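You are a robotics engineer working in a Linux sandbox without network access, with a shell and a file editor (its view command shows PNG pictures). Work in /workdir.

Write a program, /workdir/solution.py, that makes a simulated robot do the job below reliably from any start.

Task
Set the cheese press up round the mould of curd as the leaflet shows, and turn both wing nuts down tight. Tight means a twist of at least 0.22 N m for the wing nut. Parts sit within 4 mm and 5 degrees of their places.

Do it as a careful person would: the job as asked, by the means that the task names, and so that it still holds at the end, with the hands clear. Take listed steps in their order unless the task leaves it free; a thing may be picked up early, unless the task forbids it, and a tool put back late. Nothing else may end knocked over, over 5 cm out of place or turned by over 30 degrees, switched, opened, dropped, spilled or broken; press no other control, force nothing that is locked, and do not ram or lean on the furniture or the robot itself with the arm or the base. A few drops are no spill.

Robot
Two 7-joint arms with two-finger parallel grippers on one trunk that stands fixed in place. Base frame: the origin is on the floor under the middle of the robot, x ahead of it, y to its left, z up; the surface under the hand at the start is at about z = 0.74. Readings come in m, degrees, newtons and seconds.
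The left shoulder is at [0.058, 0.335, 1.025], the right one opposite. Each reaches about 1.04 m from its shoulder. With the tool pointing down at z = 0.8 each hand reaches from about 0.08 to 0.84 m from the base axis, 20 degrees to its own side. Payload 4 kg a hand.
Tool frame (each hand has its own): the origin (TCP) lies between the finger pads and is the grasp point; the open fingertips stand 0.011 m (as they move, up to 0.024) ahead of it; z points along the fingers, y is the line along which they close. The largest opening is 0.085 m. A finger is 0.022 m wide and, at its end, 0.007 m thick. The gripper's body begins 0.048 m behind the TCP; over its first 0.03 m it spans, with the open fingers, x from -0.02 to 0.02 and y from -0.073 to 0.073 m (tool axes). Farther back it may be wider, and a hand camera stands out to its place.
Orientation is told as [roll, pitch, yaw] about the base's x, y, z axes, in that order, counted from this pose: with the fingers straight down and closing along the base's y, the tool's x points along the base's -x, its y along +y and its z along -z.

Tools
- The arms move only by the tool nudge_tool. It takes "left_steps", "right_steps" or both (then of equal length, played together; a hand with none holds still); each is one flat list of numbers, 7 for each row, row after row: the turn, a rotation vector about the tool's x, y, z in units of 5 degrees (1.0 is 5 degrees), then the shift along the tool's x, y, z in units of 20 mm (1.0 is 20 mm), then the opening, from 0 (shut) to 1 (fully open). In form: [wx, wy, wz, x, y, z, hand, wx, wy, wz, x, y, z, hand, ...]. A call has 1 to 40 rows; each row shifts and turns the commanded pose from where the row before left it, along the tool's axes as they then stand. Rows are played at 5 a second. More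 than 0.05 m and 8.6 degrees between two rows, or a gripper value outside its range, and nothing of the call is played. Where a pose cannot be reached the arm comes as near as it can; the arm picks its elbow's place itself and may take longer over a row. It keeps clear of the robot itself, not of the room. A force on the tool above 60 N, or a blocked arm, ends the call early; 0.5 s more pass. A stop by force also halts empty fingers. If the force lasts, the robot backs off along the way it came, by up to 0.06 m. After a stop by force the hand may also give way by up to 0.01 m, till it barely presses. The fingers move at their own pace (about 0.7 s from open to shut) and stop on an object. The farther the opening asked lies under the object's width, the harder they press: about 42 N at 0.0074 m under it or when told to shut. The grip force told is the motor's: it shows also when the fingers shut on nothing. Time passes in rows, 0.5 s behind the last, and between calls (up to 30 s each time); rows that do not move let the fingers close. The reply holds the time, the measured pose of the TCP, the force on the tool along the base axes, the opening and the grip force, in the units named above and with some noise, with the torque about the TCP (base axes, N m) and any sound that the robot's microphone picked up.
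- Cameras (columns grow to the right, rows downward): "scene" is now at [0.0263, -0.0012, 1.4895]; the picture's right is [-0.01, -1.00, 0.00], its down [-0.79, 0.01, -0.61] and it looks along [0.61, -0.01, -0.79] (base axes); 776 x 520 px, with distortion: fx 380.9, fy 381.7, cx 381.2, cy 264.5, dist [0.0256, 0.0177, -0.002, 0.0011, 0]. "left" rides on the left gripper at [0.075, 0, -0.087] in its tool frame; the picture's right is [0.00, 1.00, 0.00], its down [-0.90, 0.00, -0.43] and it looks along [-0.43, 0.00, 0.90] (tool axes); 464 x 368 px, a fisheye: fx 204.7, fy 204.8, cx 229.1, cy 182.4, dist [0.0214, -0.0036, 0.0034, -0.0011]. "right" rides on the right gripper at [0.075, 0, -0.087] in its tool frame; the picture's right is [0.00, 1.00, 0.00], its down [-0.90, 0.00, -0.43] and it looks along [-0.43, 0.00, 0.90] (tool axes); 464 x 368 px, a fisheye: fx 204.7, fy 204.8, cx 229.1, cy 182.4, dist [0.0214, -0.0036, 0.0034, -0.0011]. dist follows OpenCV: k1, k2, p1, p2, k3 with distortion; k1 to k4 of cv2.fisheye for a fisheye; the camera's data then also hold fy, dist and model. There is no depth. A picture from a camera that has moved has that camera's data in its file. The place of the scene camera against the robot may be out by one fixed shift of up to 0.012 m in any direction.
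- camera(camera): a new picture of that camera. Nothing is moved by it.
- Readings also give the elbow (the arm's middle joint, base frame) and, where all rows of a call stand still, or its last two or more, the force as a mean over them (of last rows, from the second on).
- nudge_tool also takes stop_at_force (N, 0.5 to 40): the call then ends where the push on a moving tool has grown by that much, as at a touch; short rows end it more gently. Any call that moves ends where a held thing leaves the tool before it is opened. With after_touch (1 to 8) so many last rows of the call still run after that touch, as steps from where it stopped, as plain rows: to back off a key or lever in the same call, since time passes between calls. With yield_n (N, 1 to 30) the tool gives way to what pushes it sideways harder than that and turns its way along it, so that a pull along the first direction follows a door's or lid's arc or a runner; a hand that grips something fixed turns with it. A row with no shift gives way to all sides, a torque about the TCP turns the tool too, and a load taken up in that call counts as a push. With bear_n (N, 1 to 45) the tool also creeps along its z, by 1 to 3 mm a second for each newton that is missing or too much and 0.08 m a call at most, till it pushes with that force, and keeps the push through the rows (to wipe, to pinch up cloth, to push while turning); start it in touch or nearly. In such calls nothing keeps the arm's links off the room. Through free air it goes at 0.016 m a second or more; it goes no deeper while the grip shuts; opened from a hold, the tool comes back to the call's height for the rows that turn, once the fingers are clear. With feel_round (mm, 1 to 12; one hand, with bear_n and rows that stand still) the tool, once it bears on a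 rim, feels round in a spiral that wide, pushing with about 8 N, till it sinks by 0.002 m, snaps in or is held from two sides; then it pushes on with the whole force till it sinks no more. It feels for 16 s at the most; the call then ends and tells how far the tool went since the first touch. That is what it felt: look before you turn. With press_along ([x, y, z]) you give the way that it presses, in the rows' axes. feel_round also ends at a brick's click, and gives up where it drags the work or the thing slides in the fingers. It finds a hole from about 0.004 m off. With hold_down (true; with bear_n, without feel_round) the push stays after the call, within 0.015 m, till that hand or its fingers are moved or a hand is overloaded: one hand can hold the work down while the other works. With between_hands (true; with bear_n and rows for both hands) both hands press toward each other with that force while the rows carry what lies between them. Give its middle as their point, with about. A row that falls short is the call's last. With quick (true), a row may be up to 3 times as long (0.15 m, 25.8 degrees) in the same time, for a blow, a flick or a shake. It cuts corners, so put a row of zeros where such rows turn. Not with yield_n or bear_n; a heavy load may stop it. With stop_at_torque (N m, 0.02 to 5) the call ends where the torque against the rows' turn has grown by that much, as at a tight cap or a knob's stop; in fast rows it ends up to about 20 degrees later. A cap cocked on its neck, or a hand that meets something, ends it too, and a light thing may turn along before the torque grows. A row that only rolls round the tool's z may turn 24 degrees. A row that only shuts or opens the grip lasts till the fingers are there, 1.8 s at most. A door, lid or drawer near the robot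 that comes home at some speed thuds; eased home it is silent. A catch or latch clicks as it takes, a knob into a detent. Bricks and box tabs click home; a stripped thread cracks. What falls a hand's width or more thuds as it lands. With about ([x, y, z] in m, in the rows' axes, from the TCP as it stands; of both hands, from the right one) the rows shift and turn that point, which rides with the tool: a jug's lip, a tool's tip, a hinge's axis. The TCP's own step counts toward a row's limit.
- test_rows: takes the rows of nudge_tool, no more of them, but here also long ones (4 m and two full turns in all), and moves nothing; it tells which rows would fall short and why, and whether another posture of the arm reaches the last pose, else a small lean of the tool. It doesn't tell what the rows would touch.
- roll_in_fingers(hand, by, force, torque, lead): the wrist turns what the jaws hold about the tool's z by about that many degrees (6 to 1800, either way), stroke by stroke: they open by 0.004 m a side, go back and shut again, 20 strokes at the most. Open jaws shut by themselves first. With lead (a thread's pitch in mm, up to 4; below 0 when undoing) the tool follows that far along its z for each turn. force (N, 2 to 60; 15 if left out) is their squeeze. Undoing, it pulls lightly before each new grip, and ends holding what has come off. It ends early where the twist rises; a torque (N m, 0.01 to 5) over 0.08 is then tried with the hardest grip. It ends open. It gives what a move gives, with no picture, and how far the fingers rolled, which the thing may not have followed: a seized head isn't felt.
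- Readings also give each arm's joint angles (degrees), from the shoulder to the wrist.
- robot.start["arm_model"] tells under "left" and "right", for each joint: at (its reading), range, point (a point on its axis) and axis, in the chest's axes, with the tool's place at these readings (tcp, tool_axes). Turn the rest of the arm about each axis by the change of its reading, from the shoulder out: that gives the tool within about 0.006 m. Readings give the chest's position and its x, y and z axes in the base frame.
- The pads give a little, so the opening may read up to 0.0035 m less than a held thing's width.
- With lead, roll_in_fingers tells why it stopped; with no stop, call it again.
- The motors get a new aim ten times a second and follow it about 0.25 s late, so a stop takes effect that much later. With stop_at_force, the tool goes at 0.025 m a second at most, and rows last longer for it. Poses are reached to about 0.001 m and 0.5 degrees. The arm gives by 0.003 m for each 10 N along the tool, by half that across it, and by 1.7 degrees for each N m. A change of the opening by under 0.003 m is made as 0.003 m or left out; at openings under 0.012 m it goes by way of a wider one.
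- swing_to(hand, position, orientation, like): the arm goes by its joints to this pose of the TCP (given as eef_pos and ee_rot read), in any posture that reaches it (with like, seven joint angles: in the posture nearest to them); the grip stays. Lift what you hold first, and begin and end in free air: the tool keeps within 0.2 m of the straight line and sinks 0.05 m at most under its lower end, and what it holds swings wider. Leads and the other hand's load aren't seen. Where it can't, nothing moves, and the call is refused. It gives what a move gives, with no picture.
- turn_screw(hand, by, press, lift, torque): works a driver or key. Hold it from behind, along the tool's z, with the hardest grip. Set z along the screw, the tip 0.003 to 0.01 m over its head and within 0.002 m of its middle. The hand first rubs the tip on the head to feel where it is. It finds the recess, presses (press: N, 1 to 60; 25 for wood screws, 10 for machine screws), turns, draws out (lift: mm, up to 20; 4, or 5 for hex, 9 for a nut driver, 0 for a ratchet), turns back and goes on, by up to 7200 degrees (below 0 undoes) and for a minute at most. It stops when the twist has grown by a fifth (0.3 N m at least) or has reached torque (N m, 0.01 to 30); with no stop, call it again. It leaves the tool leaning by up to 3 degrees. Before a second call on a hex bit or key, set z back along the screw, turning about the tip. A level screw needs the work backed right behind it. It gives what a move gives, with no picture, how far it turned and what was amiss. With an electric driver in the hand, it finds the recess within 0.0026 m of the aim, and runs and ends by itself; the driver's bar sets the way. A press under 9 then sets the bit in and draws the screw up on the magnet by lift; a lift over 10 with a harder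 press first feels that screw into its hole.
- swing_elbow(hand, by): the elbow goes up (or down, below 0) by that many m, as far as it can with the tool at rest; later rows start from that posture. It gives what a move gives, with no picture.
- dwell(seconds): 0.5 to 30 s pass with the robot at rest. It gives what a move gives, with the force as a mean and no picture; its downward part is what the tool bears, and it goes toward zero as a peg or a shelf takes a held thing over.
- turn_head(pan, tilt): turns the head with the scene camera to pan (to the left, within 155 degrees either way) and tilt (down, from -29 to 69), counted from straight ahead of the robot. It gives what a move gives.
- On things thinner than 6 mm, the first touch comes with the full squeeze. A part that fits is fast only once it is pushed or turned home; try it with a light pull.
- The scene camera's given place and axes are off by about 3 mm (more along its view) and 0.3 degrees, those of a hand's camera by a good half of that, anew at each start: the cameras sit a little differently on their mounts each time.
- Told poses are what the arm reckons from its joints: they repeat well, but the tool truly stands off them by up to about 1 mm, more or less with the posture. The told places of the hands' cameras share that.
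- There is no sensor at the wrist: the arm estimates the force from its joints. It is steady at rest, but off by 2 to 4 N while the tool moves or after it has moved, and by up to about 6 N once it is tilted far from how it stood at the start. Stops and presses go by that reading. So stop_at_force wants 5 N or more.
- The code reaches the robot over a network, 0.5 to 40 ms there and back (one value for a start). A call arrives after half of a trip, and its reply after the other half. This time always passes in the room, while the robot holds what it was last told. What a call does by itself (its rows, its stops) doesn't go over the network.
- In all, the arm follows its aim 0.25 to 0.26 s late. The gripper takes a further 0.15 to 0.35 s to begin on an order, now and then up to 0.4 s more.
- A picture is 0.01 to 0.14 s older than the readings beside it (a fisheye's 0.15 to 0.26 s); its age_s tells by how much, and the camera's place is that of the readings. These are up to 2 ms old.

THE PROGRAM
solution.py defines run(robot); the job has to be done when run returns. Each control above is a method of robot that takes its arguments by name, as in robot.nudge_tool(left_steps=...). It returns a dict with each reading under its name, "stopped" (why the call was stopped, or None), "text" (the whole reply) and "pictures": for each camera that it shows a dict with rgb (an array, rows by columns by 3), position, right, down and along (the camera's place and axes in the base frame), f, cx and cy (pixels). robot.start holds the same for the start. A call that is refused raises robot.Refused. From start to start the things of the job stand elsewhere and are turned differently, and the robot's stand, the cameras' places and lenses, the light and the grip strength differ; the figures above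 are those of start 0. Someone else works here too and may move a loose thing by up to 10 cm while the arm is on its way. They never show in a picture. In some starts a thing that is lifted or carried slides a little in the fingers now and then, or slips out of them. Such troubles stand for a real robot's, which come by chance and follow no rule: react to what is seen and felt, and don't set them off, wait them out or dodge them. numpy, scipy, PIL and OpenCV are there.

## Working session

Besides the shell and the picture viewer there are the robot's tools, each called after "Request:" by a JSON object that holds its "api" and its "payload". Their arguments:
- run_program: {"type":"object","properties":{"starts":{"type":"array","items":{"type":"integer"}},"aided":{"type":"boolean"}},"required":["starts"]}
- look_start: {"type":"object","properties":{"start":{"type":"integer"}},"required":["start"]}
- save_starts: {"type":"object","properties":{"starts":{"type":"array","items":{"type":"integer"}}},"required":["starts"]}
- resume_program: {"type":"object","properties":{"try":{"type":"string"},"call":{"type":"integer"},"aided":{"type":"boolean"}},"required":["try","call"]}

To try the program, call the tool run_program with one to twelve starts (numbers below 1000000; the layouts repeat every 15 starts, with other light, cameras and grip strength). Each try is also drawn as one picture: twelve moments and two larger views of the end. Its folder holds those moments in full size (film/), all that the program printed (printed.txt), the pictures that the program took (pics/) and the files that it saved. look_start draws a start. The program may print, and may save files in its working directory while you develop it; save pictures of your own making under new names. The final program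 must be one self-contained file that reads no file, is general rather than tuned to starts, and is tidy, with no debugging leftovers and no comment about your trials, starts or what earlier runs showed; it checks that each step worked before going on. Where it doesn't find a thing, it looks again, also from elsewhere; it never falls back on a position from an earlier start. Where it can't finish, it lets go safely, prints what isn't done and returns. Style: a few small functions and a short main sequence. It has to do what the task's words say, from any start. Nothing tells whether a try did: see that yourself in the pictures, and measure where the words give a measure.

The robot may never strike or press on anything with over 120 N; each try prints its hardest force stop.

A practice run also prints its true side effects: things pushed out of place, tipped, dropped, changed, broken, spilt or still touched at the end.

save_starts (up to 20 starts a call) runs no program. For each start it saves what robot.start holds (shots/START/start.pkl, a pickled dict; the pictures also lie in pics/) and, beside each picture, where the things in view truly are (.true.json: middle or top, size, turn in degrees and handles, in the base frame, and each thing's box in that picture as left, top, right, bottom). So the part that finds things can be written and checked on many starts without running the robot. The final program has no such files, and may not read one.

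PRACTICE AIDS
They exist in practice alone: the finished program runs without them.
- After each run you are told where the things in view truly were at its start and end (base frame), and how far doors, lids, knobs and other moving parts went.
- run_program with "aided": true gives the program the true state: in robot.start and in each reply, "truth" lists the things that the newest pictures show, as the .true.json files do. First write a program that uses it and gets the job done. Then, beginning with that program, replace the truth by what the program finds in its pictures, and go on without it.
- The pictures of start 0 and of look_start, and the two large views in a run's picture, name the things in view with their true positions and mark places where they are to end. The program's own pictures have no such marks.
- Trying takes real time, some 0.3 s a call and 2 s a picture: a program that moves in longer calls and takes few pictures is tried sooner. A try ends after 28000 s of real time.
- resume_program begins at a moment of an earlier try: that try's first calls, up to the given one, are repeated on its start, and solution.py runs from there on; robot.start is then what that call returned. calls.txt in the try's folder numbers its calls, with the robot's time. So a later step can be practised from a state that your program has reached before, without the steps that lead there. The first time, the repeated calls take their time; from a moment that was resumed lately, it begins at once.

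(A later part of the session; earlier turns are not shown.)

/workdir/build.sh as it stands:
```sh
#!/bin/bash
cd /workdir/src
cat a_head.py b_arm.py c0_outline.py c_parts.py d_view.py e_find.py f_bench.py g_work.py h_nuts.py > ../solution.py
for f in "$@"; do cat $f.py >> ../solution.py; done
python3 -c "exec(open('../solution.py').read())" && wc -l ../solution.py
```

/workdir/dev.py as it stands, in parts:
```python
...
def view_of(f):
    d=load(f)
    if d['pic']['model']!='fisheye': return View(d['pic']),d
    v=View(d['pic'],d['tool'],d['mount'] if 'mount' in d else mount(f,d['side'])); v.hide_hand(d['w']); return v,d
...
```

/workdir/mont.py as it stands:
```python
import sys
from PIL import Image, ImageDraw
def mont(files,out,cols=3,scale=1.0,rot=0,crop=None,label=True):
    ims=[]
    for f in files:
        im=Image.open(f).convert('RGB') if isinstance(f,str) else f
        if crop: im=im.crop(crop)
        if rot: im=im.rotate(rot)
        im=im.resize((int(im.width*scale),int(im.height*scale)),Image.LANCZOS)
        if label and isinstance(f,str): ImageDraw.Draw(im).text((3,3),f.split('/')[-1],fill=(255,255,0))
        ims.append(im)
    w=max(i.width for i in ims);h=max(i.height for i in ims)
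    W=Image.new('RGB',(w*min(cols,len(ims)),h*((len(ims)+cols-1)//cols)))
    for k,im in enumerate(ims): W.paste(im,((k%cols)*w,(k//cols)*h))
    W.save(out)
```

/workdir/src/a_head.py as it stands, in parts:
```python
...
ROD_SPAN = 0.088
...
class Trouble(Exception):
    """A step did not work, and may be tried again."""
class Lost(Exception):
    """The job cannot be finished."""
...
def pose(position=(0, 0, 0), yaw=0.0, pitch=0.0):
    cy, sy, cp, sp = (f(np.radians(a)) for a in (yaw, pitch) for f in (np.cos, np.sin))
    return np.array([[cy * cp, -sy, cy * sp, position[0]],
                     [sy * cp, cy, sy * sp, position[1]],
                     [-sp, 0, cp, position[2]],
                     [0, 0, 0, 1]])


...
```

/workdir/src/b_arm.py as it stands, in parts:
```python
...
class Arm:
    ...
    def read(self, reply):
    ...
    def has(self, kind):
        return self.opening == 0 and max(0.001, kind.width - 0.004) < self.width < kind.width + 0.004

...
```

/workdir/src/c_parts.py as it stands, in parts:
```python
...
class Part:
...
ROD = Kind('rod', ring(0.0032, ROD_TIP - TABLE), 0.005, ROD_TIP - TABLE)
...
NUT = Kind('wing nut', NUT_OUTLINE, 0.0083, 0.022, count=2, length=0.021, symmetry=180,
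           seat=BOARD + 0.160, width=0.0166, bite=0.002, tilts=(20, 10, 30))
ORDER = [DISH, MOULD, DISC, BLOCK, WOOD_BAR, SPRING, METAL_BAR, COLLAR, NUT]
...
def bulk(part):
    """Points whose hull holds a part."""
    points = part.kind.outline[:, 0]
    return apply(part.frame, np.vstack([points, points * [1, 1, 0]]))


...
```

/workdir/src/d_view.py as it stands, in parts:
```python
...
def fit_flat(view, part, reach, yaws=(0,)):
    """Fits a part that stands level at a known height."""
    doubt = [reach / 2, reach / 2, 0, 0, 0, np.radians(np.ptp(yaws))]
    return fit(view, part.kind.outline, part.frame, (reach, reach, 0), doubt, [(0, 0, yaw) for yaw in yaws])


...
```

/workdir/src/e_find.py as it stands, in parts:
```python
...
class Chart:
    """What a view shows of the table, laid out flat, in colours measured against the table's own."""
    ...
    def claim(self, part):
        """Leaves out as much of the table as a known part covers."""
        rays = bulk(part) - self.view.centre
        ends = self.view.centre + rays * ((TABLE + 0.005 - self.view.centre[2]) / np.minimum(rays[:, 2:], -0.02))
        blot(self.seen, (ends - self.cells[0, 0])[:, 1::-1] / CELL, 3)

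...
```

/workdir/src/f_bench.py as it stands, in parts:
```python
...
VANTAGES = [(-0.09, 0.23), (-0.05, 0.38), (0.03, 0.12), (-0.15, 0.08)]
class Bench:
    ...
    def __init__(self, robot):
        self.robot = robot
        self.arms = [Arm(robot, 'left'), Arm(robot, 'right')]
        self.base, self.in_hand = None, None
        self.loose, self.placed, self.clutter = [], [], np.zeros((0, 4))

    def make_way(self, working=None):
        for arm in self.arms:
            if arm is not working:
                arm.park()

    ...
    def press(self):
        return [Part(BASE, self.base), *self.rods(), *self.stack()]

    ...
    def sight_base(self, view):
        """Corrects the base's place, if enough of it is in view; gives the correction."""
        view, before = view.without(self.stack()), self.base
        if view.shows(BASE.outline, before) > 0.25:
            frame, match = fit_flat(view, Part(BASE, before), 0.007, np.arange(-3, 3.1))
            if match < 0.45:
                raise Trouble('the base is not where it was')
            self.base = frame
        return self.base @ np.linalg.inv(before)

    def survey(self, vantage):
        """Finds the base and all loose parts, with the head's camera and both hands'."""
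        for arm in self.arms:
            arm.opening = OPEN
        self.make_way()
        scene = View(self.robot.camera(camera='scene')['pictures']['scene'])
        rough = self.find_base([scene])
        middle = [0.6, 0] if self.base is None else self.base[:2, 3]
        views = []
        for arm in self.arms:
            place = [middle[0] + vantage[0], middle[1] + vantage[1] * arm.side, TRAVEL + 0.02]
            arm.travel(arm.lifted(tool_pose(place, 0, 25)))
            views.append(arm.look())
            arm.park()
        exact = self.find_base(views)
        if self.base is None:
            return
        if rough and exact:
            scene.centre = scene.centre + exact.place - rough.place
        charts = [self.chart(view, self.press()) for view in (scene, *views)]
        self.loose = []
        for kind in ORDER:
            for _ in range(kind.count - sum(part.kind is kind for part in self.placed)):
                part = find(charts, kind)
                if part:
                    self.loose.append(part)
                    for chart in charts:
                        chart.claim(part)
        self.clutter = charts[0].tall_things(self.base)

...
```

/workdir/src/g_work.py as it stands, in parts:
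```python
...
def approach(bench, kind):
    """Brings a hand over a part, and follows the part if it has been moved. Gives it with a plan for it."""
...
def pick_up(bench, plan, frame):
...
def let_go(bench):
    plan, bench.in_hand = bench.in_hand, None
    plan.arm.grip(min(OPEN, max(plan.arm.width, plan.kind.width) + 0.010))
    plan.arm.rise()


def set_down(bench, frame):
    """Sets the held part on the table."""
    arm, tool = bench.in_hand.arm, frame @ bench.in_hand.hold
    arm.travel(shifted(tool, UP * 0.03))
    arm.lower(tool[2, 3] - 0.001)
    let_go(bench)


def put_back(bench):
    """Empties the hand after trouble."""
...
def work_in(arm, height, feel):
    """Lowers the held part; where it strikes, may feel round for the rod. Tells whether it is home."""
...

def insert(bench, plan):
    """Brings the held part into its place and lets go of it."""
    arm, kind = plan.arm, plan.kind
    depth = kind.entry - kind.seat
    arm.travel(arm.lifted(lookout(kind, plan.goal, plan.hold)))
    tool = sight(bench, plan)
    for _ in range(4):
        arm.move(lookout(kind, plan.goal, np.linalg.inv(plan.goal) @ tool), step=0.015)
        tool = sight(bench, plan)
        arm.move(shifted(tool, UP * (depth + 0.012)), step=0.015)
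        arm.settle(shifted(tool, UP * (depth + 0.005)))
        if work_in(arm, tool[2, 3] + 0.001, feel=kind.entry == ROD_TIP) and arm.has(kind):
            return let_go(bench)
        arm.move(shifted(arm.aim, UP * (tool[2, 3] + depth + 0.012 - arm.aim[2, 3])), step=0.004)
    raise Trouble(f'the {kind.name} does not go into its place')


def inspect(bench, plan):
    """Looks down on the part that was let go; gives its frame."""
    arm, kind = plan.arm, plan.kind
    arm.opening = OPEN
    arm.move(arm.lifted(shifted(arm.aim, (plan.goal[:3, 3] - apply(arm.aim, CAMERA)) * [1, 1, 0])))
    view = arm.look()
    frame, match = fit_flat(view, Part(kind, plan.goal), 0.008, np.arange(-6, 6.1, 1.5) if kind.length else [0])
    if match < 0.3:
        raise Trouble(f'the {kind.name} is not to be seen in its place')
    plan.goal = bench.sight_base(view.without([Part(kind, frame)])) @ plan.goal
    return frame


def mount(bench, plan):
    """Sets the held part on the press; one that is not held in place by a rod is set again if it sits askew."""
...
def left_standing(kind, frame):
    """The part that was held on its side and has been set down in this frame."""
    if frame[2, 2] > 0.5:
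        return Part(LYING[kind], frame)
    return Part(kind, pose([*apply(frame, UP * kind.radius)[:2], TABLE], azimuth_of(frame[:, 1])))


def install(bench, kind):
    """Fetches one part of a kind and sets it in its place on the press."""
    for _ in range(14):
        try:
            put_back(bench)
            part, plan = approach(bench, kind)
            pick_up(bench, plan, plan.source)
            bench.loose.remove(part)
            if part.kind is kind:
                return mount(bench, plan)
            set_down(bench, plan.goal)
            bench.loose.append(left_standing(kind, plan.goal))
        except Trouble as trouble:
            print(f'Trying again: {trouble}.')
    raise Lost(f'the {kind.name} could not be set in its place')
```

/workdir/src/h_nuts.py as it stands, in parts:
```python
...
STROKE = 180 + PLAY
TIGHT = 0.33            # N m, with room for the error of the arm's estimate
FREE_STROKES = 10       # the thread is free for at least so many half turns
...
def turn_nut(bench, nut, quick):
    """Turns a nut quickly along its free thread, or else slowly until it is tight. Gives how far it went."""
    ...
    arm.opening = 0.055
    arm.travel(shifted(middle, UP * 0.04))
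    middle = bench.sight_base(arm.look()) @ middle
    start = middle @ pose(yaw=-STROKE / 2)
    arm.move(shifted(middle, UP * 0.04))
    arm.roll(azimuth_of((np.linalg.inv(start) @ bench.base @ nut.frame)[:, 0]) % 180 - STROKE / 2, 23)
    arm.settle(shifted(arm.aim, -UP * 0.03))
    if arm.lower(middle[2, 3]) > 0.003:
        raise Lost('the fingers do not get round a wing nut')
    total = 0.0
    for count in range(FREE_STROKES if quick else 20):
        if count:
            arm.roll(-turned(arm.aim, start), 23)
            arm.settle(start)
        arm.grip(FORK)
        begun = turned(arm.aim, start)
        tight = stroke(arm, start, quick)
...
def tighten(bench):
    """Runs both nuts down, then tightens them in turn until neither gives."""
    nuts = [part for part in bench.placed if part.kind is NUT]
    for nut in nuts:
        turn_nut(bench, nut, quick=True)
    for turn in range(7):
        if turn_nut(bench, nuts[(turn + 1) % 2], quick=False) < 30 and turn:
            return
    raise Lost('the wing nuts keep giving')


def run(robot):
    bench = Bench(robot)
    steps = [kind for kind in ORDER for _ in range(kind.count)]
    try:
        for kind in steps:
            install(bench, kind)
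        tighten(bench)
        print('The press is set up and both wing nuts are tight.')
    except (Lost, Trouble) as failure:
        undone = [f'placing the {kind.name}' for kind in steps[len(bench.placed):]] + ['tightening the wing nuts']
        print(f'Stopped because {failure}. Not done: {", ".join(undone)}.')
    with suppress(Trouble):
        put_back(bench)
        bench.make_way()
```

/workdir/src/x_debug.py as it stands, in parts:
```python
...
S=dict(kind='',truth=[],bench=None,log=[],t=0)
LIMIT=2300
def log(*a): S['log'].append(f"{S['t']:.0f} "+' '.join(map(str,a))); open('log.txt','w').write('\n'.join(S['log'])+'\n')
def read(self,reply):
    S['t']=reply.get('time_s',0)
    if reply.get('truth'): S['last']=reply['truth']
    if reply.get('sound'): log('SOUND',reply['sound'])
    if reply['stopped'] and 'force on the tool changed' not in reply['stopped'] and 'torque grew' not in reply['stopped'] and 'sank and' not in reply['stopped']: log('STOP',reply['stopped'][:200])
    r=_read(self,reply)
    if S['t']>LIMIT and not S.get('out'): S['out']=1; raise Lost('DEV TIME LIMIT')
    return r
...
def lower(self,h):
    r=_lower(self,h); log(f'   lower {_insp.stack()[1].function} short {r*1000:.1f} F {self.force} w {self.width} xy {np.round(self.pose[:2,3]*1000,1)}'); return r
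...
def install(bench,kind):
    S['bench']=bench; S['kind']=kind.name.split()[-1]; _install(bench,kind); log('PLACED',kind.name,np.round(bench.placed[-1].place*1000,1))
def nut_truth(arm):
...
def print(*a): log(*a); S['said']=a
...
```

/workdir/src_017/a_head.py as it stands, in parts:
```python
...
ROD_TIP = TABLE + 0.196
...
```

View /workdir/start0/pics/000_scene.png

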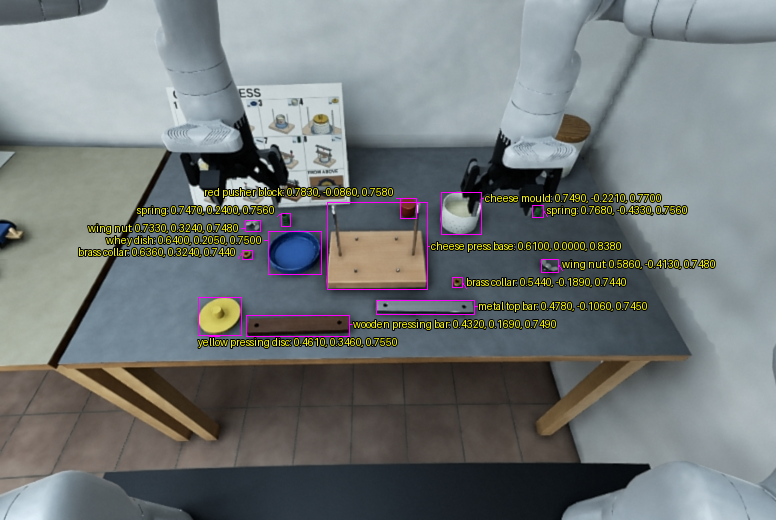

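```bash
cd /workdir && cat dev.py; cat runs/020_start9/log.txt | cut -c1-170 | tail -130
```

```text
import glob,pickle,time
exec(''.join(open(f'/workdir/src/{n}.py').read() for n in ('a_head','b_arm','c0_outline','c_parts','d_view','e_find','f_bench','g_work','h_nuts','x_lib')))
from PIL import Image, ImageDraw
from mont import mont
def load(f): return pickle.load(open(f,'rb'))
def draw(view,items,half=None,s=4,label='',size=300):
    uv=np.vstack([view.project(apply(fr,view.trace(o,fr)[0])) for o,fr in items[:1]])
    c=(uv.max(0)+uv.min(0))/2; h=half or (uv.max(0)-uv.min(0)).max()/2+10
    x0,y0=np.round(c-h).astype(int); n=int(2*h); s=size/n
    im=Image.fromarray(view.picture['rgb']).crop((x0,y0,x0+n,y0+n)).resize((size,size),Image.BICUBIC); d=ImageDraw.Draw(im)
    for (o,fr),col in zip(items,((255,0,0),(0,255,255),(255,255,0))):
        for u,v in (view.project(apply(fr,view.trace(o,fr)[0]))-[x0,y0]+0.5)*s: d.ellipse([u-1,v-1,u+1,v+1],fill=col)
    d.text((2,2),label,fill=(255,255,0)); return im
FLAT=[0.005,0.005,0,0,0,0.1]
def calib(views,base,tips=True):
    def scene(x):
        b=moved(base,np.r_[x[6:8],0,0,0,x[8]])
        return [(v.mount(x[:6]),BOARD_OUTLINE,b) for v in views]
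    x=adjust(scene,[.002]*3+[.0005]*3+[.01,.01,.05])
    return x
class R: pass
_cal={}
def mount(run,side):
    s=int(run.split('start')[1].split('/')[0])
    if (s,side) not in _cal:
        r=R(); r.start=pickle.load(open(f'/workdir/shots/{s}/start.pkl','rb')); a=Arm(r,side); _cal[s,side]=mount_error_of(r.start['pictures'][side],a.pose)
    return _cal[s,side]
def view_of(f):
    d=load(f)
    if d['pic']['model']!='fisheye': return View(d['pic']),d
    v=View(d['pic'],d['tool'],d['mount'] if 'mount' in d else mount(f,d['side'])); v.hide_hand(d['w']); return v,d
def ortho(v,c,z,half,n=500,g=0.6):
    s=np.linspace(half,-half,n); X,Y=np.meshgrid(s,s,indexing='ij')
    im=cv2.remap(v.rgb,*[a.astype('float32') for a in np.moveaxis(v.project(np.stack([X+c[0],Y+c[1],0*X+z],-1)),-1,0)],cv2.INTER_CUBIC)
    return Image.fromarray((255*np.clip(im/255,0,1)**g).astype('uint8'))
KN={k.name:k for k in KINDS}
def bench_of(d):
    b=Bench.__new__(Bench); b.base=d['base']; b.placed=[Part(KN[n],f) for n,f in d['placed']]; b.loose=[Part(LYING[KN[n]] if l else KN[n],f) for n,l,f in d['loose']]; b.clutter=np.zeros((0,4)); return b
def tag(f): return f.split('/')[1].replace('start','s')+' '+f.split('/')[2][:12]
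507    lower work_in short 0.5 F [-0.6 -0.1 -0.3] w 0.0216 xy [660.7 191.1]
513    v38 inspect brass collar m 0.69 vis 1.00 moved [-0.4 -1.4  0. ] tilt 0.0 err [-0.6 -1.   0.5] truetilt 0
513    v38 sight_base press base m 0.76 vis 0.87 moved [-0.1  0.2  0. ] tilt 0.0 err [-0.5 -0.4  0. ] truetilt 0 yaw -0.1
513 PLACED brass collar [ 86.4   0.3 174. ]
513 plan brass collar left cost 0 from [ 0.72 -0.09] h -0 tilt 25 to [0.66 0.02] h -90 tilt 25
526    v39 find brass collar  0.69 [ 0.722 -0.093] err [0.  0.2 0.5] truetilt 0
531    lower pick_up short -1.3 F [ 0.3 -1.   1.3] w 0.0413 xy [717.9 -93.2]
545    v40 held brass collar m 0.75 vis 0.96 moved [-0.   0.2 -0.1] tilt 0.1 err [ 0.2 -0.8 -0.4] truetilt 0
545    v40 sight_base press base m 0.78 vis 0.38 moved [0.9 0.  0. ] tilt 0.0 err [ 0.4 -0.4  0. ] truetilt 0 yaw -0.1
545    v40 tip rod m 0.66 vis 1.00 moved [0.5 0.2 0. ] tilt 0.0 err [ 0.7 -0.2]
548    v41 held brass collar m 0.72 vis 0.94 moved [-0.2  0.5 -0.1] tilt 0.1 err [-0.1  0.  -0.2] truetilt 0
548    v41 sight_base press base m 0.78 vis 0.37 moved [ 0.9 -0.   0. ] tilt 0.0 err [ 1.3 -0.4  0. ] truetilt 0 yaw -0.8
548    v41 tip rod m 0.75 vis 1.00 moved [0.5 0.3 0. ] tilt 0.0 err [ 0.6 -0.1]
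553    lower work_in short 0.6 F [ 1.2 -0.4 -0.6] w 0.0213 xy [661.1  15.9]
558    v42 inspect brass collar m 0.68 vis 1.00 moved [0.3 0.  0. ] tilt 0.0 err [-0.6 -0.4  0.5] truetilt 0
558    v42 sight_base press base m 0.75 vis 0.87 moved [-1.   0.2  0. ] tilt 0.0 err [ 0.3 -0.3  0. ] truetilt 0 yaw -0.2
558 PLACED brass collar [-88.1  -0.3 174. ]
575    v43 find wing nut lying 0.77 [ 0.726 -0.25 ] err [ 0.4 -0.3  0.3] truetilt 90
575 plan wing nut right cost 3 from [ 0.72 -0.25] h 172 tilt -38 to [ 0.72 -0.24] h -60 tilt 52
592    lower pick_up short -0.6 F [0.8 0.9 0.7] w 0.0621 xy [ 715.3 -248. ]
621    lower set_down short 1.2 F [0.  0.1 2.8] w 0.0421 xy [ 718.1 -235.5]
625 plan wing nut right cost 0 from [ 0.72 -0.25] h 30 tilt 20 to [0.66 0.01] h 90 tilt 20
639    v44 find wing nut  0.74 [ 0.728 -0.251] err [ 0.1 -1.   0. ] truetilt 0 yaw 1.1
645    lower pick_up short -0.0 F [-0.3  1.3 -0.4] w 0.0365 xy [ 723.9 -253.7]
654    v45 held wing nut m 0.44 vis 0.95 moved [ 0.9 -0.3 -0.1] tilt 0.4 err [ 1.2 -1.8 -0.8] truetilt 0 yaw 1.8
654    v45 sight_base press base m 0.75 vis 0.87 moved [-0.1 -1.   0. ] tilt 0.0 err [ 0.2 -1.3  0. ] truetilt 0 yaw -0.2
654    v45 tip rod m 0.81 vis 1.00 moved [1.  0.2 0. ] tilt 0.0 err [ 0.9 -1.1]
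657    v46 held wing nut m 0.45 vis 0.96 moved [ 0.7 -0.5  0.1] tilt 0.3 err [ 0.4 -1.   0. ] truetilt 0 yaw 1.7
657    v46 sight_base press base m 0.76 vis 0.86 moved [ 0.1 -0.2  0. ] tilt 0.0 err [ 0.3 -1.5  0. ] truetilt 0 yaw -0.1
657    v46 tip rod m 0.85 vis 1.00 moved [0.9 0.5 0. ] tilt 0.0 err [ 1. -1.]
663    lower work_in short -1.5 F [ 1.7 -0.4 -1.9] w 0.0167 xy [659.7   7.3]
668    v47 inspect wing nut m 0.64 vis 1.00 moved [0.4 0.4 0. ] tilt 0.0 err [ 0.5 -1.   0. ] truetilt 0 yaw 2.5
668    v47 sight_base press base m 0.75 vis 0.86 moved [-0. -0.  0.] tilt 0.0 err [ 0.3 -1.5  0. ] truetilt 0 yaw -0.1
668 PLACED wing nut [-87.6  -0.5 190. ]
685    v48 find wing nut lying 0.80 [0.467 0.518] err [-0.2  0.4  0.3] truetilt 90
685 plan wing nut left cost 16 from [0.46 0.51] h -149 tilt -30 to [0.47 0.5 ] h 105 tilt 60
712    lower pick_up short -0.1 F [ 1.8 -1.2  0.5] w 0.0624 xy [458.9 513.3]
743    lower set_down short 1.7 F [ 2.  -0.1  5.3] w 0.0421 xy [471.6 500.5]
747 plan wing nut left cost 1 from [0.46 0.52] h 15 tilt 20 to [0.66 0.19] h -105 tilt 20
762    v49 find wing nut  0.87 [0.467 0.518] err [ 0.2 -0.4  0. ] truetilt 0 yaw 0.2
768    lower pick_up short -0.1 F [ 2.  -1.1  1.8] w 0.0365 xy [462.5 516.7]
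780    v50 held wing nut m 0.41 vis 0.99 moved [-0.4 -0.3 -0. ] tilt 0.0 err [-0.   0.9 -0.5] truetilt 0 yaw 0.1
780    v50 sight_base press base m 0.76 vis 0.86 moved [-0.9  1.3  0. ] tilt 0.0 err [-0.6 -0.1  0. ] truetilt 0 yaw -0.1
780    v50 tip rod m 0.85 vis 1.00 moved [ 0.1 -0.4  0. ] tilt 0.0 err [-0.4 -0.5]
783    v51 held wing nut m 0.44 vis 0.98 moved [-0.2 -0.2  0. ] tilt 0.1 err [ 0.1 -0.   0. ] truetilt 0 yaw 0.0
783    v51 sight_base press base m 0.76 vis 0.86 moved [ 0.2 -0.1  0. ] tilt 0.0 err [-0.4 -0.2  0. ] truetilt 0 yaw -0.1
783    v51 tip rod m 0.85 vis 1.00 moved [ 0.  -0.2  0. ] tilt 0.0 err [-0.2 -0.4]
787    lower work_in short -1.5 F [ 1.3 -0.4  0.3] w 0.0167 xy [660.8 192.2]
792    v52 inspect wing nut m 0.63 vis 1.00 moved [-0.2 -0.3  0. ] tilt 0.0 err [-0.4 -0.6  0. ] truetilt 0 yaw 1.7
792    v52 sight_base press base m 0.76 vis 0.86 moved [-0.1 -0.2  0. ] tilt 0.0 err [-0.5 -0.4  0. ] truetilt 0 yaw -0.1
792 PLACED wing nut [ 87.9   0.  190. ]
792 turn left lean 3
801    v53 sight_base press base m 0.77 vis 0.62 moved [ 1.  -0.2  0. ] tilt 0.0 err [ 0.4 -0.6 -0. ] truetilt 0 yaw -0.1
809    lower turn_nut short 0.2 F [ 1.5 -0.5  0.2] w 0.0551 xy [659.8  11. ]
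812    stroke True False 219 F [-0.3 -0.9  0.6] nut [0.66, 0.012, 0.941] 79.0 hand -138
826    stroke True False 219 F [ 0.7  0.2 -0.6] nut [0.66, 0.012, 0.94] -100.0 hand -138
837    stroke True False 219 F [ 1.1 -0.2  0.8] nut [0.66, 0.012, 0.939] 79.0 hand -138
849    stroke True False 219 F [-1.6 -1.6 -0.1] nut [0.66, 0.012, 0.939] -101.0 hand -138
863    stroke True False 219 F [ 1.3 -1.   0.5] nut [0.66, 0.012, 0.938] 80.0 hand -138
877    stroke True False 219 F [ 0.  -1.2  0.4] nut [0.66, 0.012, 0.938] -100.0 hand -138
891    stroke True False 219 F [-1.5 -0.2  0.7] nut [0.66, 0.012, 0.937] 79.0 hand -138
904    stroke True False 219 F [-1.3 -0.1  0.4] nut [0.66, 0.012, 0.936] -101.0 hand -138
917    stroke True False 219 F [-1.3 -2.5  2. ] nut [0.66, 0.012, 0.936] 80.0 hand -138
929    stroke True False 219 F [1.6 0.5 0.6] nut [0.66, 0.012, 0.935] -100.0 hand -138
932 turned True 1628
932 turn left lean 0
940    v54 sight_base press base m 0.77 vis 0.50 moved [0.1 0.8 0. ] tilt 0.0 err [ 0.6  0.2 -0. ] truetilt 0 yaw -0.0
948    lower turn_nut short -0.4 F [-0.1 -0.6  0.8] w 0.0556 xy [661.1 188.3]
953    stroke True False 219 F [-0.9 -2.2  0.8] nut [0.66, 0.188, 0.94] -86.0 hand -123
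966    stroke True False 219 F [ 0.9 -0.6  1.7] nut [0.66, 0.188, 0.939] 91.0 hand -123
979    stroke True False 219 F [-0.9  0.4  1.3] nut [0.66, 0.188, 0.939] -87.0 hand -123
992    stroke True False 219 F [ 0.  -1.3 -0.1] nut [0.66, 0.188, 0.938] 92.0 hand -123
1004    stroke True False 219 F [-1.8 -0.9  0.7] nut [0.66, 0.188, 0.938] -87.0 hand -123
1017    stroke True False 219 F [ 0.1  0.1 -0.6] nut [0.66, 0.188, 0.937] 93.0 hand -123
1030    stroke True False 219 F [0.  0.4 1.6] nut [0.66, 0.188, 0.936] -85.0 hand -123
1044    stroke True False 219 F [-2.2 -2.1  0.4] nut [0.66, 0.188, 0.936] 92.0 hand -123
1057    stroke True False 219 F [-0.6 -1.5  1.5] nut [0.66, 0.188, 0.935] -89.0 hand -123
1070    stroke True False 219 F [-0.1 -0.9  0.9] nut [0.66, 0.188, 0.934] 94.0 hand -123
1073 turned True 1779
1073 turn left lean 0
1081    v55 sight_base press base m 0.77 vis 0.50 moved [0.2 0.1 0. ] tilt 0.0 err [ 0.8  0.4 -0. ] truetilt 0 yaw -0.0
1089    lower turn_nut short 0.5 F [0.3 1.  2.7] w 0.0556 xy [660.6 188.3]
1096    stroke False False 219 F [ 0.7 -0.5 -0.4] nut [0.66, 0.188, 0.934] 94.0 hand -123
1137    stroke False False 219 F [-1.2 -0.3  0.8] nut [0.66, 0.188, 0.934] -86.0 hand -123
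1184    stroke False False 219 F [-0.4 -1.4  0.9] nut [0.66, 0.188, 0.933] 94.0 hand -123
1233    stroke False False 219 F [-1.9 -2.6  0.7] nut [0.66, 0.188, 0.933] -84.0 hand -123
1278    stroke False False 219 F [-3.6 -0.6  2.5] nut [0.66, 0.188, 0.932] 92.0 hand -123
1300    twist 0.01 w 0.0216 nut [0.66, 0.188, 0.932] 84.0 hand 48
1308    twist 0.01 w 0.0216 nut [0.66, 0.188, 0.932] 84.0 hand 46
1318    twist -0.01 w 0.0205 nut [0.66, 0.188, 0.932] 77.0 hand 40
1325    twist 0.00 w 0.0224 nut [0.66, 0.188, 0.932] 77.0 hand 38
1330 STOP stopped in row 1 (left hand): the held thing left the tool; the commanded pose is now the measured one
1334    twist 0.00 w 0.0208 nut [0.66, 0.188, 0.932] 73.0 hand 34
1341    twist 0.02 w 0.0224 nut [0.66, 0.188, 0.932] 73.0 hand 33
1350    twist 0.00 w 0.0205 nut [0.66, 0.188, 0.932] 65.0 hand 28
1357    twist 0.02 w 0.0219 nut [0.66, 0.188, 0.932] 65.0 hand 27
1368    twist 0.05 w 0.0308 nut [0.66, 0.188, 0.932] 55.0 hand 16
1375    twist 0.42 w 0.0224 nut [0.66, 0.188, 0.932] 55.0 hand 14
1375    stroke False True 81 F [ 0.6 -1.1 -0.6] nut [0.66, 0.188, 0.932] 55.0 hand 14
1379 turned False 761
1379 turn left lean 3
1384    v56 sight_base press base m 0.77 vis 0.62 moved [-0.1 -0.7  0. ] tilt 0.0 err [ 0.7 -0.3 -0. ] truetilt 0 yaw -0.1
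1390    lower turn_nut short -0.3 F [-0.1  0.3 -0.3] w 0.0551 xy [659.9  12.1]
1398    stroke False False 219 F [ 0.3 -2.1  1. ] nut [0.66, 0.012, 0.935] -100.0 hand -138
1448    stroke False False 219 F [-2.7  1.3 -0.9] nut [0.66, 0.012, 0.934] 76.0 hand -138
1499    stroke False False 219 F [-1.5 -0.4  0.5] nut [0.66, 0.012, 0.934] -99.0 hand -138
1521    twist 0.06 w 0.0224 nut [0.66, 0.012, 0.934] -112.0 hand 30
1528    twist 0.10 w 0.0219 nut [0.66, 0.012, 0.934] -113.0 hand 29
1538 STOP stopped in row 1 (left hand): the held thing left the tool; the commanded pose is now the measured one
1542    twist -0.02 w 0.0189 nut [0.66, 0.012, 0.934] -147.0 hand 0
1550    twist -0.01 w 0.0219 nut [0.66, 0.012, 0.934] -147.0 hand -1
1558    twist 0.10 w 0.0232 nut [0.66, 0.012, 0.934] -149.0 hand -8
1566    twist 0.01 w 0.0219 nut [0.66, 0.012, 0.934] -157.0 hand -10
1576    twist 0.08 w 0.0232 nut [0.66, 0.012, 0.934] -159.0 hand -18
1584    twist 0.11 w 0.0219 nut [0.66, 0.012, 0.934] -161.0 hand -20
1597    twist 0.14 w 0.0227 nut [0.66, 0.012, 0.933] 169.0 hand -51
1604    twist 0.09 w 0.0224 nut [0.66, 0.012, 0.933] 168.0 hand -52
1612    twist 0.11 w 0.0232 nut [0.66, 0.012, 0.933] 165.0 hand -54
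1619    twist 0.11 w 0.0219 nut [0.66, 0.012, 0.933] 164.0 hand -56
1644    twist 0.47 w 0.0208 nut [0.66, 0.012, 0.933] 88.0 hand -130
1644    stroke False True 211 F [0.1 0.7 2.4] nut [0.66, 0.012, 0.933] 88.0 hand -130
1647 turned False 532
1647 turn left lean 0
1655    v57 sight_base press base m 0.76 vis 0.51 moved [0.3 0.6 0. ] tilt 0.0 err [ 1.   0.3 -0. ] truetilt 0 yaw -0.3
1660    lower turn_nut short -0.1 F [ 1.9 -0.6  2.5] w 0.0551 xy [661.7 188.3]
1673    twist 0.54 w 0.0219 nut [0.661, 0.188, 0.932] 54.0 hand 14
1673    stroke False True 81 F [ 0.  -0.3  1.1] nut [0.661, 0.188, 0.932] 54.0 hand 14
1676 turned False -1
1676 The press is set up and both wing nuts are tight.
1682 cpu 38
```

```bash
cd /workdir && cp -r src src_021 && python3 - <<'E'
import re
def sub(f,a,b):
    s=open(f).read(); assert s.count(a)==1,(f,a,s.count(a)); open(f,'w').write(s.replace(a,b))
g='src/g_work.py'
sub(g,'''    """Brings the held part into its place and lets go of it."""''','''    """Brings the held part into its place and lets go of it. Tells whether it was held to the last."""''')
sub(g,'''        if work_in(arm, tool[2, 3] + 0.001, feel=kind.entry == ROD_TIP) and arm.has(kind):
            return let_go(bench)
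''','''        home, held = work_in(arm, tool[2, 3] + 0.001, feel=kind.entry == ROD_TIP), arm.has(kind)
        if home or not held:
            let_go(bench)
            return held
''')
sub(g,'''def inspect(bench, plan):''','''def inspect(bench, plan, least):''')
sub(g,'''    frame, match = fit_flat(view, Part(kind, plan.goal), 0.008, np.arange(-6, 6.1, 1.5) if kind.length else [0])
    if match < 0.3:
''','''    yaws = np.arange(-6, 7) * (5 if kind is NUT else 1) if kind.length else [0]
    frame, match = fit_flat(view, Part(kind, plan.goal), 0.008, yaws)
    if match < least:
''')
sub(g,'''        insert(bench, plan)
        frame = inspect(bench, plan)
''','''        frame = inspect(bench, plan, least=0.28 if insert(bench, plan) else 0.42)
''')
sub(g,'''def install(bench, kind):
    """Fetches one part of a kind and sets it in its place on the press."""
    for _ in range(14):
        try:
            put_back(bench)
            part, plan = approach(bench, kind)
            pick_up(bench, plan, plan.source)
            bench.loose.remove(part)
            if part.kind is kind:
                return mount(bench, plan)
            set_down(bench, plan.goal)
            bench.loose.append(left_standing(kind, plan.goal))
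        except Trouble as trouble:
            print(f'Trying again: {trouble}.')
    raise Lost(f'the {kind.name} could not be set in its place')
''','''def install(bench, kind):
    """Fetches one part of a kind, stands it up if it lies on its side, and sets it on the press."""
    for _ in range(5):
        part, plan = approach(bench, kind)
        pick_up(bench, plan, plan.source)
        bench.loose.remove(part)
        if part.kind is kind:
            return mount(bench, plan)
        set_down(bench, plan.goal)
        bench.loose.append(left_standing(kind, plan.goal))
    raise Trouble(f'the {kind.name} does not stay standing')


def persist(step, bench, *arguments):
    """Does a step, and after trouble does it again from empty hands."""
    for left in reversed(range(10)):
        try:
            put_back(bench)
            return step(bench, *arguments)
        except Trouble as trouble:
            if not left:
                raise Lost(trouble) from trouble
            print(f'Trying again: {trouble}.')
''')
f='src/f_bench.py'
sub(f,'''            if match < 0.45:
                raise''','''            if match < 0.45:
                self.stale = True
                raise''')
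sub(f,"self.base, self.in_hand = None, None","self.base, self.in_hand, self.stale = None, None, False")
sub(f,'''        self.loose = []
        for kind in ORDER:''','''        self.loose, self.stale = [], False
        for kind in ORDER:''')
sub(g,'''            put_back(bench)
            return step(bench''','''            put_back(bench)
            if bench.stale:
                bench.survey(VANTAGES[left % len(VANTAGES)])
            return step(bench''')
h='src/h_nuts.py'
sub(h,"TIGHT = 0.33 ","TIGHT = 0.38 ")
sub(h,"raise Lost('the fingers do not get round a wing nut')","raise Trouble('the fingers do not get round a wing nut')")
sub(h,"turn_nut(bench, nut, quick=True)","persist(turn_nut, bench, nut, True)")
sub(h,"if turn_nut(bench, nuts[(turn + 1) % 2], quick=False) < 30 and turn:","if persist(turn_nut, bench, nuts[(turn + 1) % 2], False) < 30 and turn:")
sub(h,"            install(bench, kind)","            persist(install, bench, kind)")
sub(h,"    except (Lost, Trouble) as failure:","    except (Lost, robot.Refused) as failure:")
sub(h,'''    with suppress(Trouble):
        put_back(bench)
        bench.make_way()''','''    finally:
        with suppress(Trouble, robot.Refused):
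            put_back(bench)
            bench.make_way()''')
E
grep -h "" runs/020_start9/calls.txt | head -5; ls runs/020_start9 | head -20; grep -ih "thud\|click\|crack" -r runs/020*/calls.txt runs/020*/printed.txt | head
```

```text
1 9.6 s swing_to
2 10.3 s nudge_tool
3 14.3 s swing_to
4 18.1 s swing_to
5 18.8 s nudge_tool
calls.txt
film
film.png
log.txt
pics
printed.txt
solution.py
v001_dish_survey.pkl
v002_dish_survey.pkl
v003_dish_look_closely.pkl
v004_dish_sight.pkl
v005_dish_sight.pkl
v006_dish_inspect.pkl
v007_mould_look_closely.pkl
v008_mould_sight.pkl
v009_mould_sight.pkl
v010_mould_inspect.pkl
v011_disc_look_closely.pkl
v012_disc_sight.pkl
v013_disc_sight.pkl
```

```bash
cd /workdir && (timeout 560 python3 t10.py 15 27 2>&1 | tail -30 | cut -c1-220)
```

```text
Traceback (most recent call last):
  File "/workdir/t10.py", line 15, in <module>
    C=[Chart(view_of(f)[0],table) for f in fs]
       ~~~~~^^^^^^^^^^^^^^^^^^^^^
TypeError: Chart.__init__() missing 1 required positional argument: 'known'
```

```bash
cd /workdir && cat t10.py; cat mont.py | head -20; cat vw.py
```

```text
exec(open('dev.py').read())
import sys
from collections import defaultdict

table=(abs(CELLS[...,0]-0.62)<0.2)&(abs(CELLS[...,1])<0.45)
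GOOD,BAD,MISS=defaultdict(list),defaultdict(list),defaultdict(list)
def hull(p): return apply(p.frame,p.kind.outline[:,0])
for s in range(int(sys.argv[1]),int(sys.argv[2])):
    fs=sorted(glob.glob(f'runs/015_start{s}/v*.pkl')); T=sum([load(f)['truth'] for f in fs],[])
    P=[]
    for t in T:
        p=Part(BASE,pose([*t['centre'][:2],TABLE],t['yaw'])) if t['name']=='cheese press base' else to_part(t)
        if p and not any(np.linalg.norm(p.place-q.place)<0.005 for q in P): P.append(p)
    t0=time.time()
    C=[Chart(view_of(f)[0],table) for f in fs]
    rough=find(C[:1],BASE); base=find(C[1:],BASE); C[0].view.centre+=base.place-rough.place; C[0]=Chart(C[0].view,table)
    for c in C:
        c.claim(np.vstack([hull(base),hull(base)*[1,1,0]+UP*TABLE]))
        for x in (-1,1): c.claim(apply(base.frame,np.vstack([ring(0.004,z,x*ROD_SPAN)[:,0] for z in (0.03,ROD_TIP-TABLE)])))
    for kind in ORDER:
        Q=[p for p in P if p.kind.name==kind.name]
        for k in range(kind.count):
            e=find(C,kind)
            if not e: MISS[kind.name].append(s); continue
            q=min(Q,key=lambda q:np.linalg.norm(q.place-e.place)); dd=np.linalg.norm((q.place-e.place)[:2])
            dy=abs((azimuth_of(e.frame[:,0])-azimuth_of(q.frame[:,0])+q.kind.symmetry/2)%q.kind.symmetry-q.kind.symmetry/2) if q.kind.symmetry>15 else 0
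            if dd<0.025: GOOD[kind.name].append((e.score,dd*1000,dy if e.kind is q.kind else 999))
            else: MISS[kind.name].append((s,round(e.score,2),tuple(e.place[:2].round(2))))
            for c in C: c.claim(bulk(e))
    t1=time.time()-t0
    O=C[0].tall_things(base.frame); im=np.clip(C[0].colours(0),0,255).astype('uint8'); im[C[0].seen==0]//=2
    for x,y,r,z in O: cv2.circle(im,(int((y-C[0].cells[0,0,1])/CELL),int((x-C[0].cells[0,0,0])/CELL)),1,(255,int((z-TABLE)*900),0),-1)
    Image.fromarray(im[::-1,::-1]).save(f'pics/o{s}.png')
    for kind in ORDER:
        e=find(C,kind)
        if e: BAD[kind.name].append((round(e.score,2),s,tuple(e.place[:2].round(2))))
print('time',t1)
for k in sorted(GOOD):
    X=np.array(GOOD[k]); print(k,len(X),'score',np.percentile(X[:,0],[0,20,50]).round(2),'err',np.percentile(X[:,1],[50,100]).round(0),'yaw',np.percentile(X[:,2],[50,80,100]).round(0),'bad',sorted(BAD[k])[::-1][:3],'miss',MISS[k][:5])
import sys
from PIL import Image, ImageDraw
def mont(files,out,cols=3,scale=1.0,rot=0,crop=None,label=True):
    ims=[]
    for f in files:
        im=Image.open(f).convert('RGB') if isinstance(f,str) else f
        if crop: im=im.crop(crop)
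        if rot: im=im.rotate(rot)
        im=im.resize((int(im.width*scale),int(im.height*scale)),Image.LANCZOS)
        if label and isinstance(f,str): ImageDraw.Draw(im).text((3,3),f.split('/')[-1],fill=(255,255,0))
        ims.append(im)
    w=max(i.width for i in ims);h=max(i.height for i in ims)
    W=Image.new('RGB',(w*min(cols,len(ims)),h*((len(ims)+cols-1)//cols)))
    for k,im in enumerate(ims): W.paste(im,((k%cols)*w,(k//cols)*h))
    W.save(out)
import pickle,glob,sys,numpy as np
from PIL import Image, ImageDraw
from mont import mont
def load(f): return pickle.load(open(f,'rb'))
def im(f,crop=None,s=1.0):
    i=Image.fromarray(load(f)['pic']['rgb'])
    if crop: i=i.crop(crop)
    i=i.resize((int(i.width*s),int(i.height*s)),Image.BICUBIC)
    ImageDraw.Draw(i).text((3,3),f.split('/')[-1],fill=(255,255,0))
    return i
if __name__=='__main__':
    fs=sum([sorted(glob.glob(g)) for g in sys.argv[1].split(',')],[])
    s=float(sys.argv[2]) if len(sys.argv)>2 else 1.0
    cols=int(sys.argv[3]) if len(sys.argv)>3 else 4
    crop=eval(sys.argv[4]) if len(sys.argv)>4 else None
    mont([im(f,crop,s) for f in fs],'pics/a.png',cols)
```

```bash
cd /workdir && python3 - <<'E'
s=open('t10.py').read()
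s=s.replace("C=[Chart(view_of(f)[0],table) for f in fs]","V=[view_of(f)[0] for f in fs]; C=[Chart(v,table,()) for v in V]")
a=s.index("; C[0]=Chart(C[0].view,table)"); b=s.index("    for kind in ORDER:\n        Q=")
s=s[:a]+"\n    C=[Chart(v,table,[base]+[Part(ROD,base.frame@pose([x*ROD_SPAN,0,0])) for x in (1,-1)]) for v in V]\n"+s[b:]
s=s.replace("c.claim(bulk(e))","c.claim(e)")
open('t10.py','w').write(s)
s=open('src/x_debug.py').read()
s=s.replace("    if reply.get('sound'): log('SOUND',reply['sound'])\n","""    for l in reply.get('text','').split('\\n'):
        if any(w in l.lower() for w in ('thud','crack','click','sound','heard')): log('SOUND',l[:200])
""")
s=s.replace("S['bench']=bench; S['kind']=kind.name.split()[-1]; _install","S['bench']=bench; S['kind']=kind.name.split()[-1]; _install")
s=s.replace("LIMIT=2300","LIMIT=3200")
open('src/x_debug.py','w').write(s)
E
(timeout 560 python3 t10.py 15 27 2>&1 | tail -30 | cut -c1-260); ./build.sh x_lib x_debug
```

```text
time 12.489449501037598
brass collar 24 score [0.45 0.49 0.52] err [ 2. 14.] yaw [  0.   0. 999.] bad [] miss []
cheese mould 12 score [0.68 0.73 0.75] err [2. 4.] yaw [0. 0. 0.] bad [] miss []
metal bar 12 score [0.55 0.6  0.62] err [ 2. 12.] yaw [0. 0. 1.] bad [(np.float32(0.53), 22, (np.float64(0.63), np.float64(-0.51)))] miss []
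pressing disc 12 score [0.62 0.63 0.65] err [2. 6.] yaw [0. 0. 0.] bad [] miss []
pusher block 12 score [0.58 0.59 0.6 ] err [3. 7.] yaw [0. 0. 0.] bad [] miss []
spring 24 score [0.39 0.44 0.47] err [ 3. 22.] yaw [  0.   0. 999.] bad [(np.float32(0.42), 17, (np.float64(0.58), np.float64(-0.39)))] miss []
whey dish 12 score [0.57 0.57 0.59] err [5. 7.] yaw [0. 0. 0.] bad [] miss []
wing nut 24 score [0.56 0.58 0.62] err [2. 9.] yaw [ 1.  2. 16.] bad [] miss []
wooden bar 12 score [0.59 0.61 0.65] err [2. 7.] yaw [0. 0. 1.] bad [] miss []
1349 ../solution.py
```

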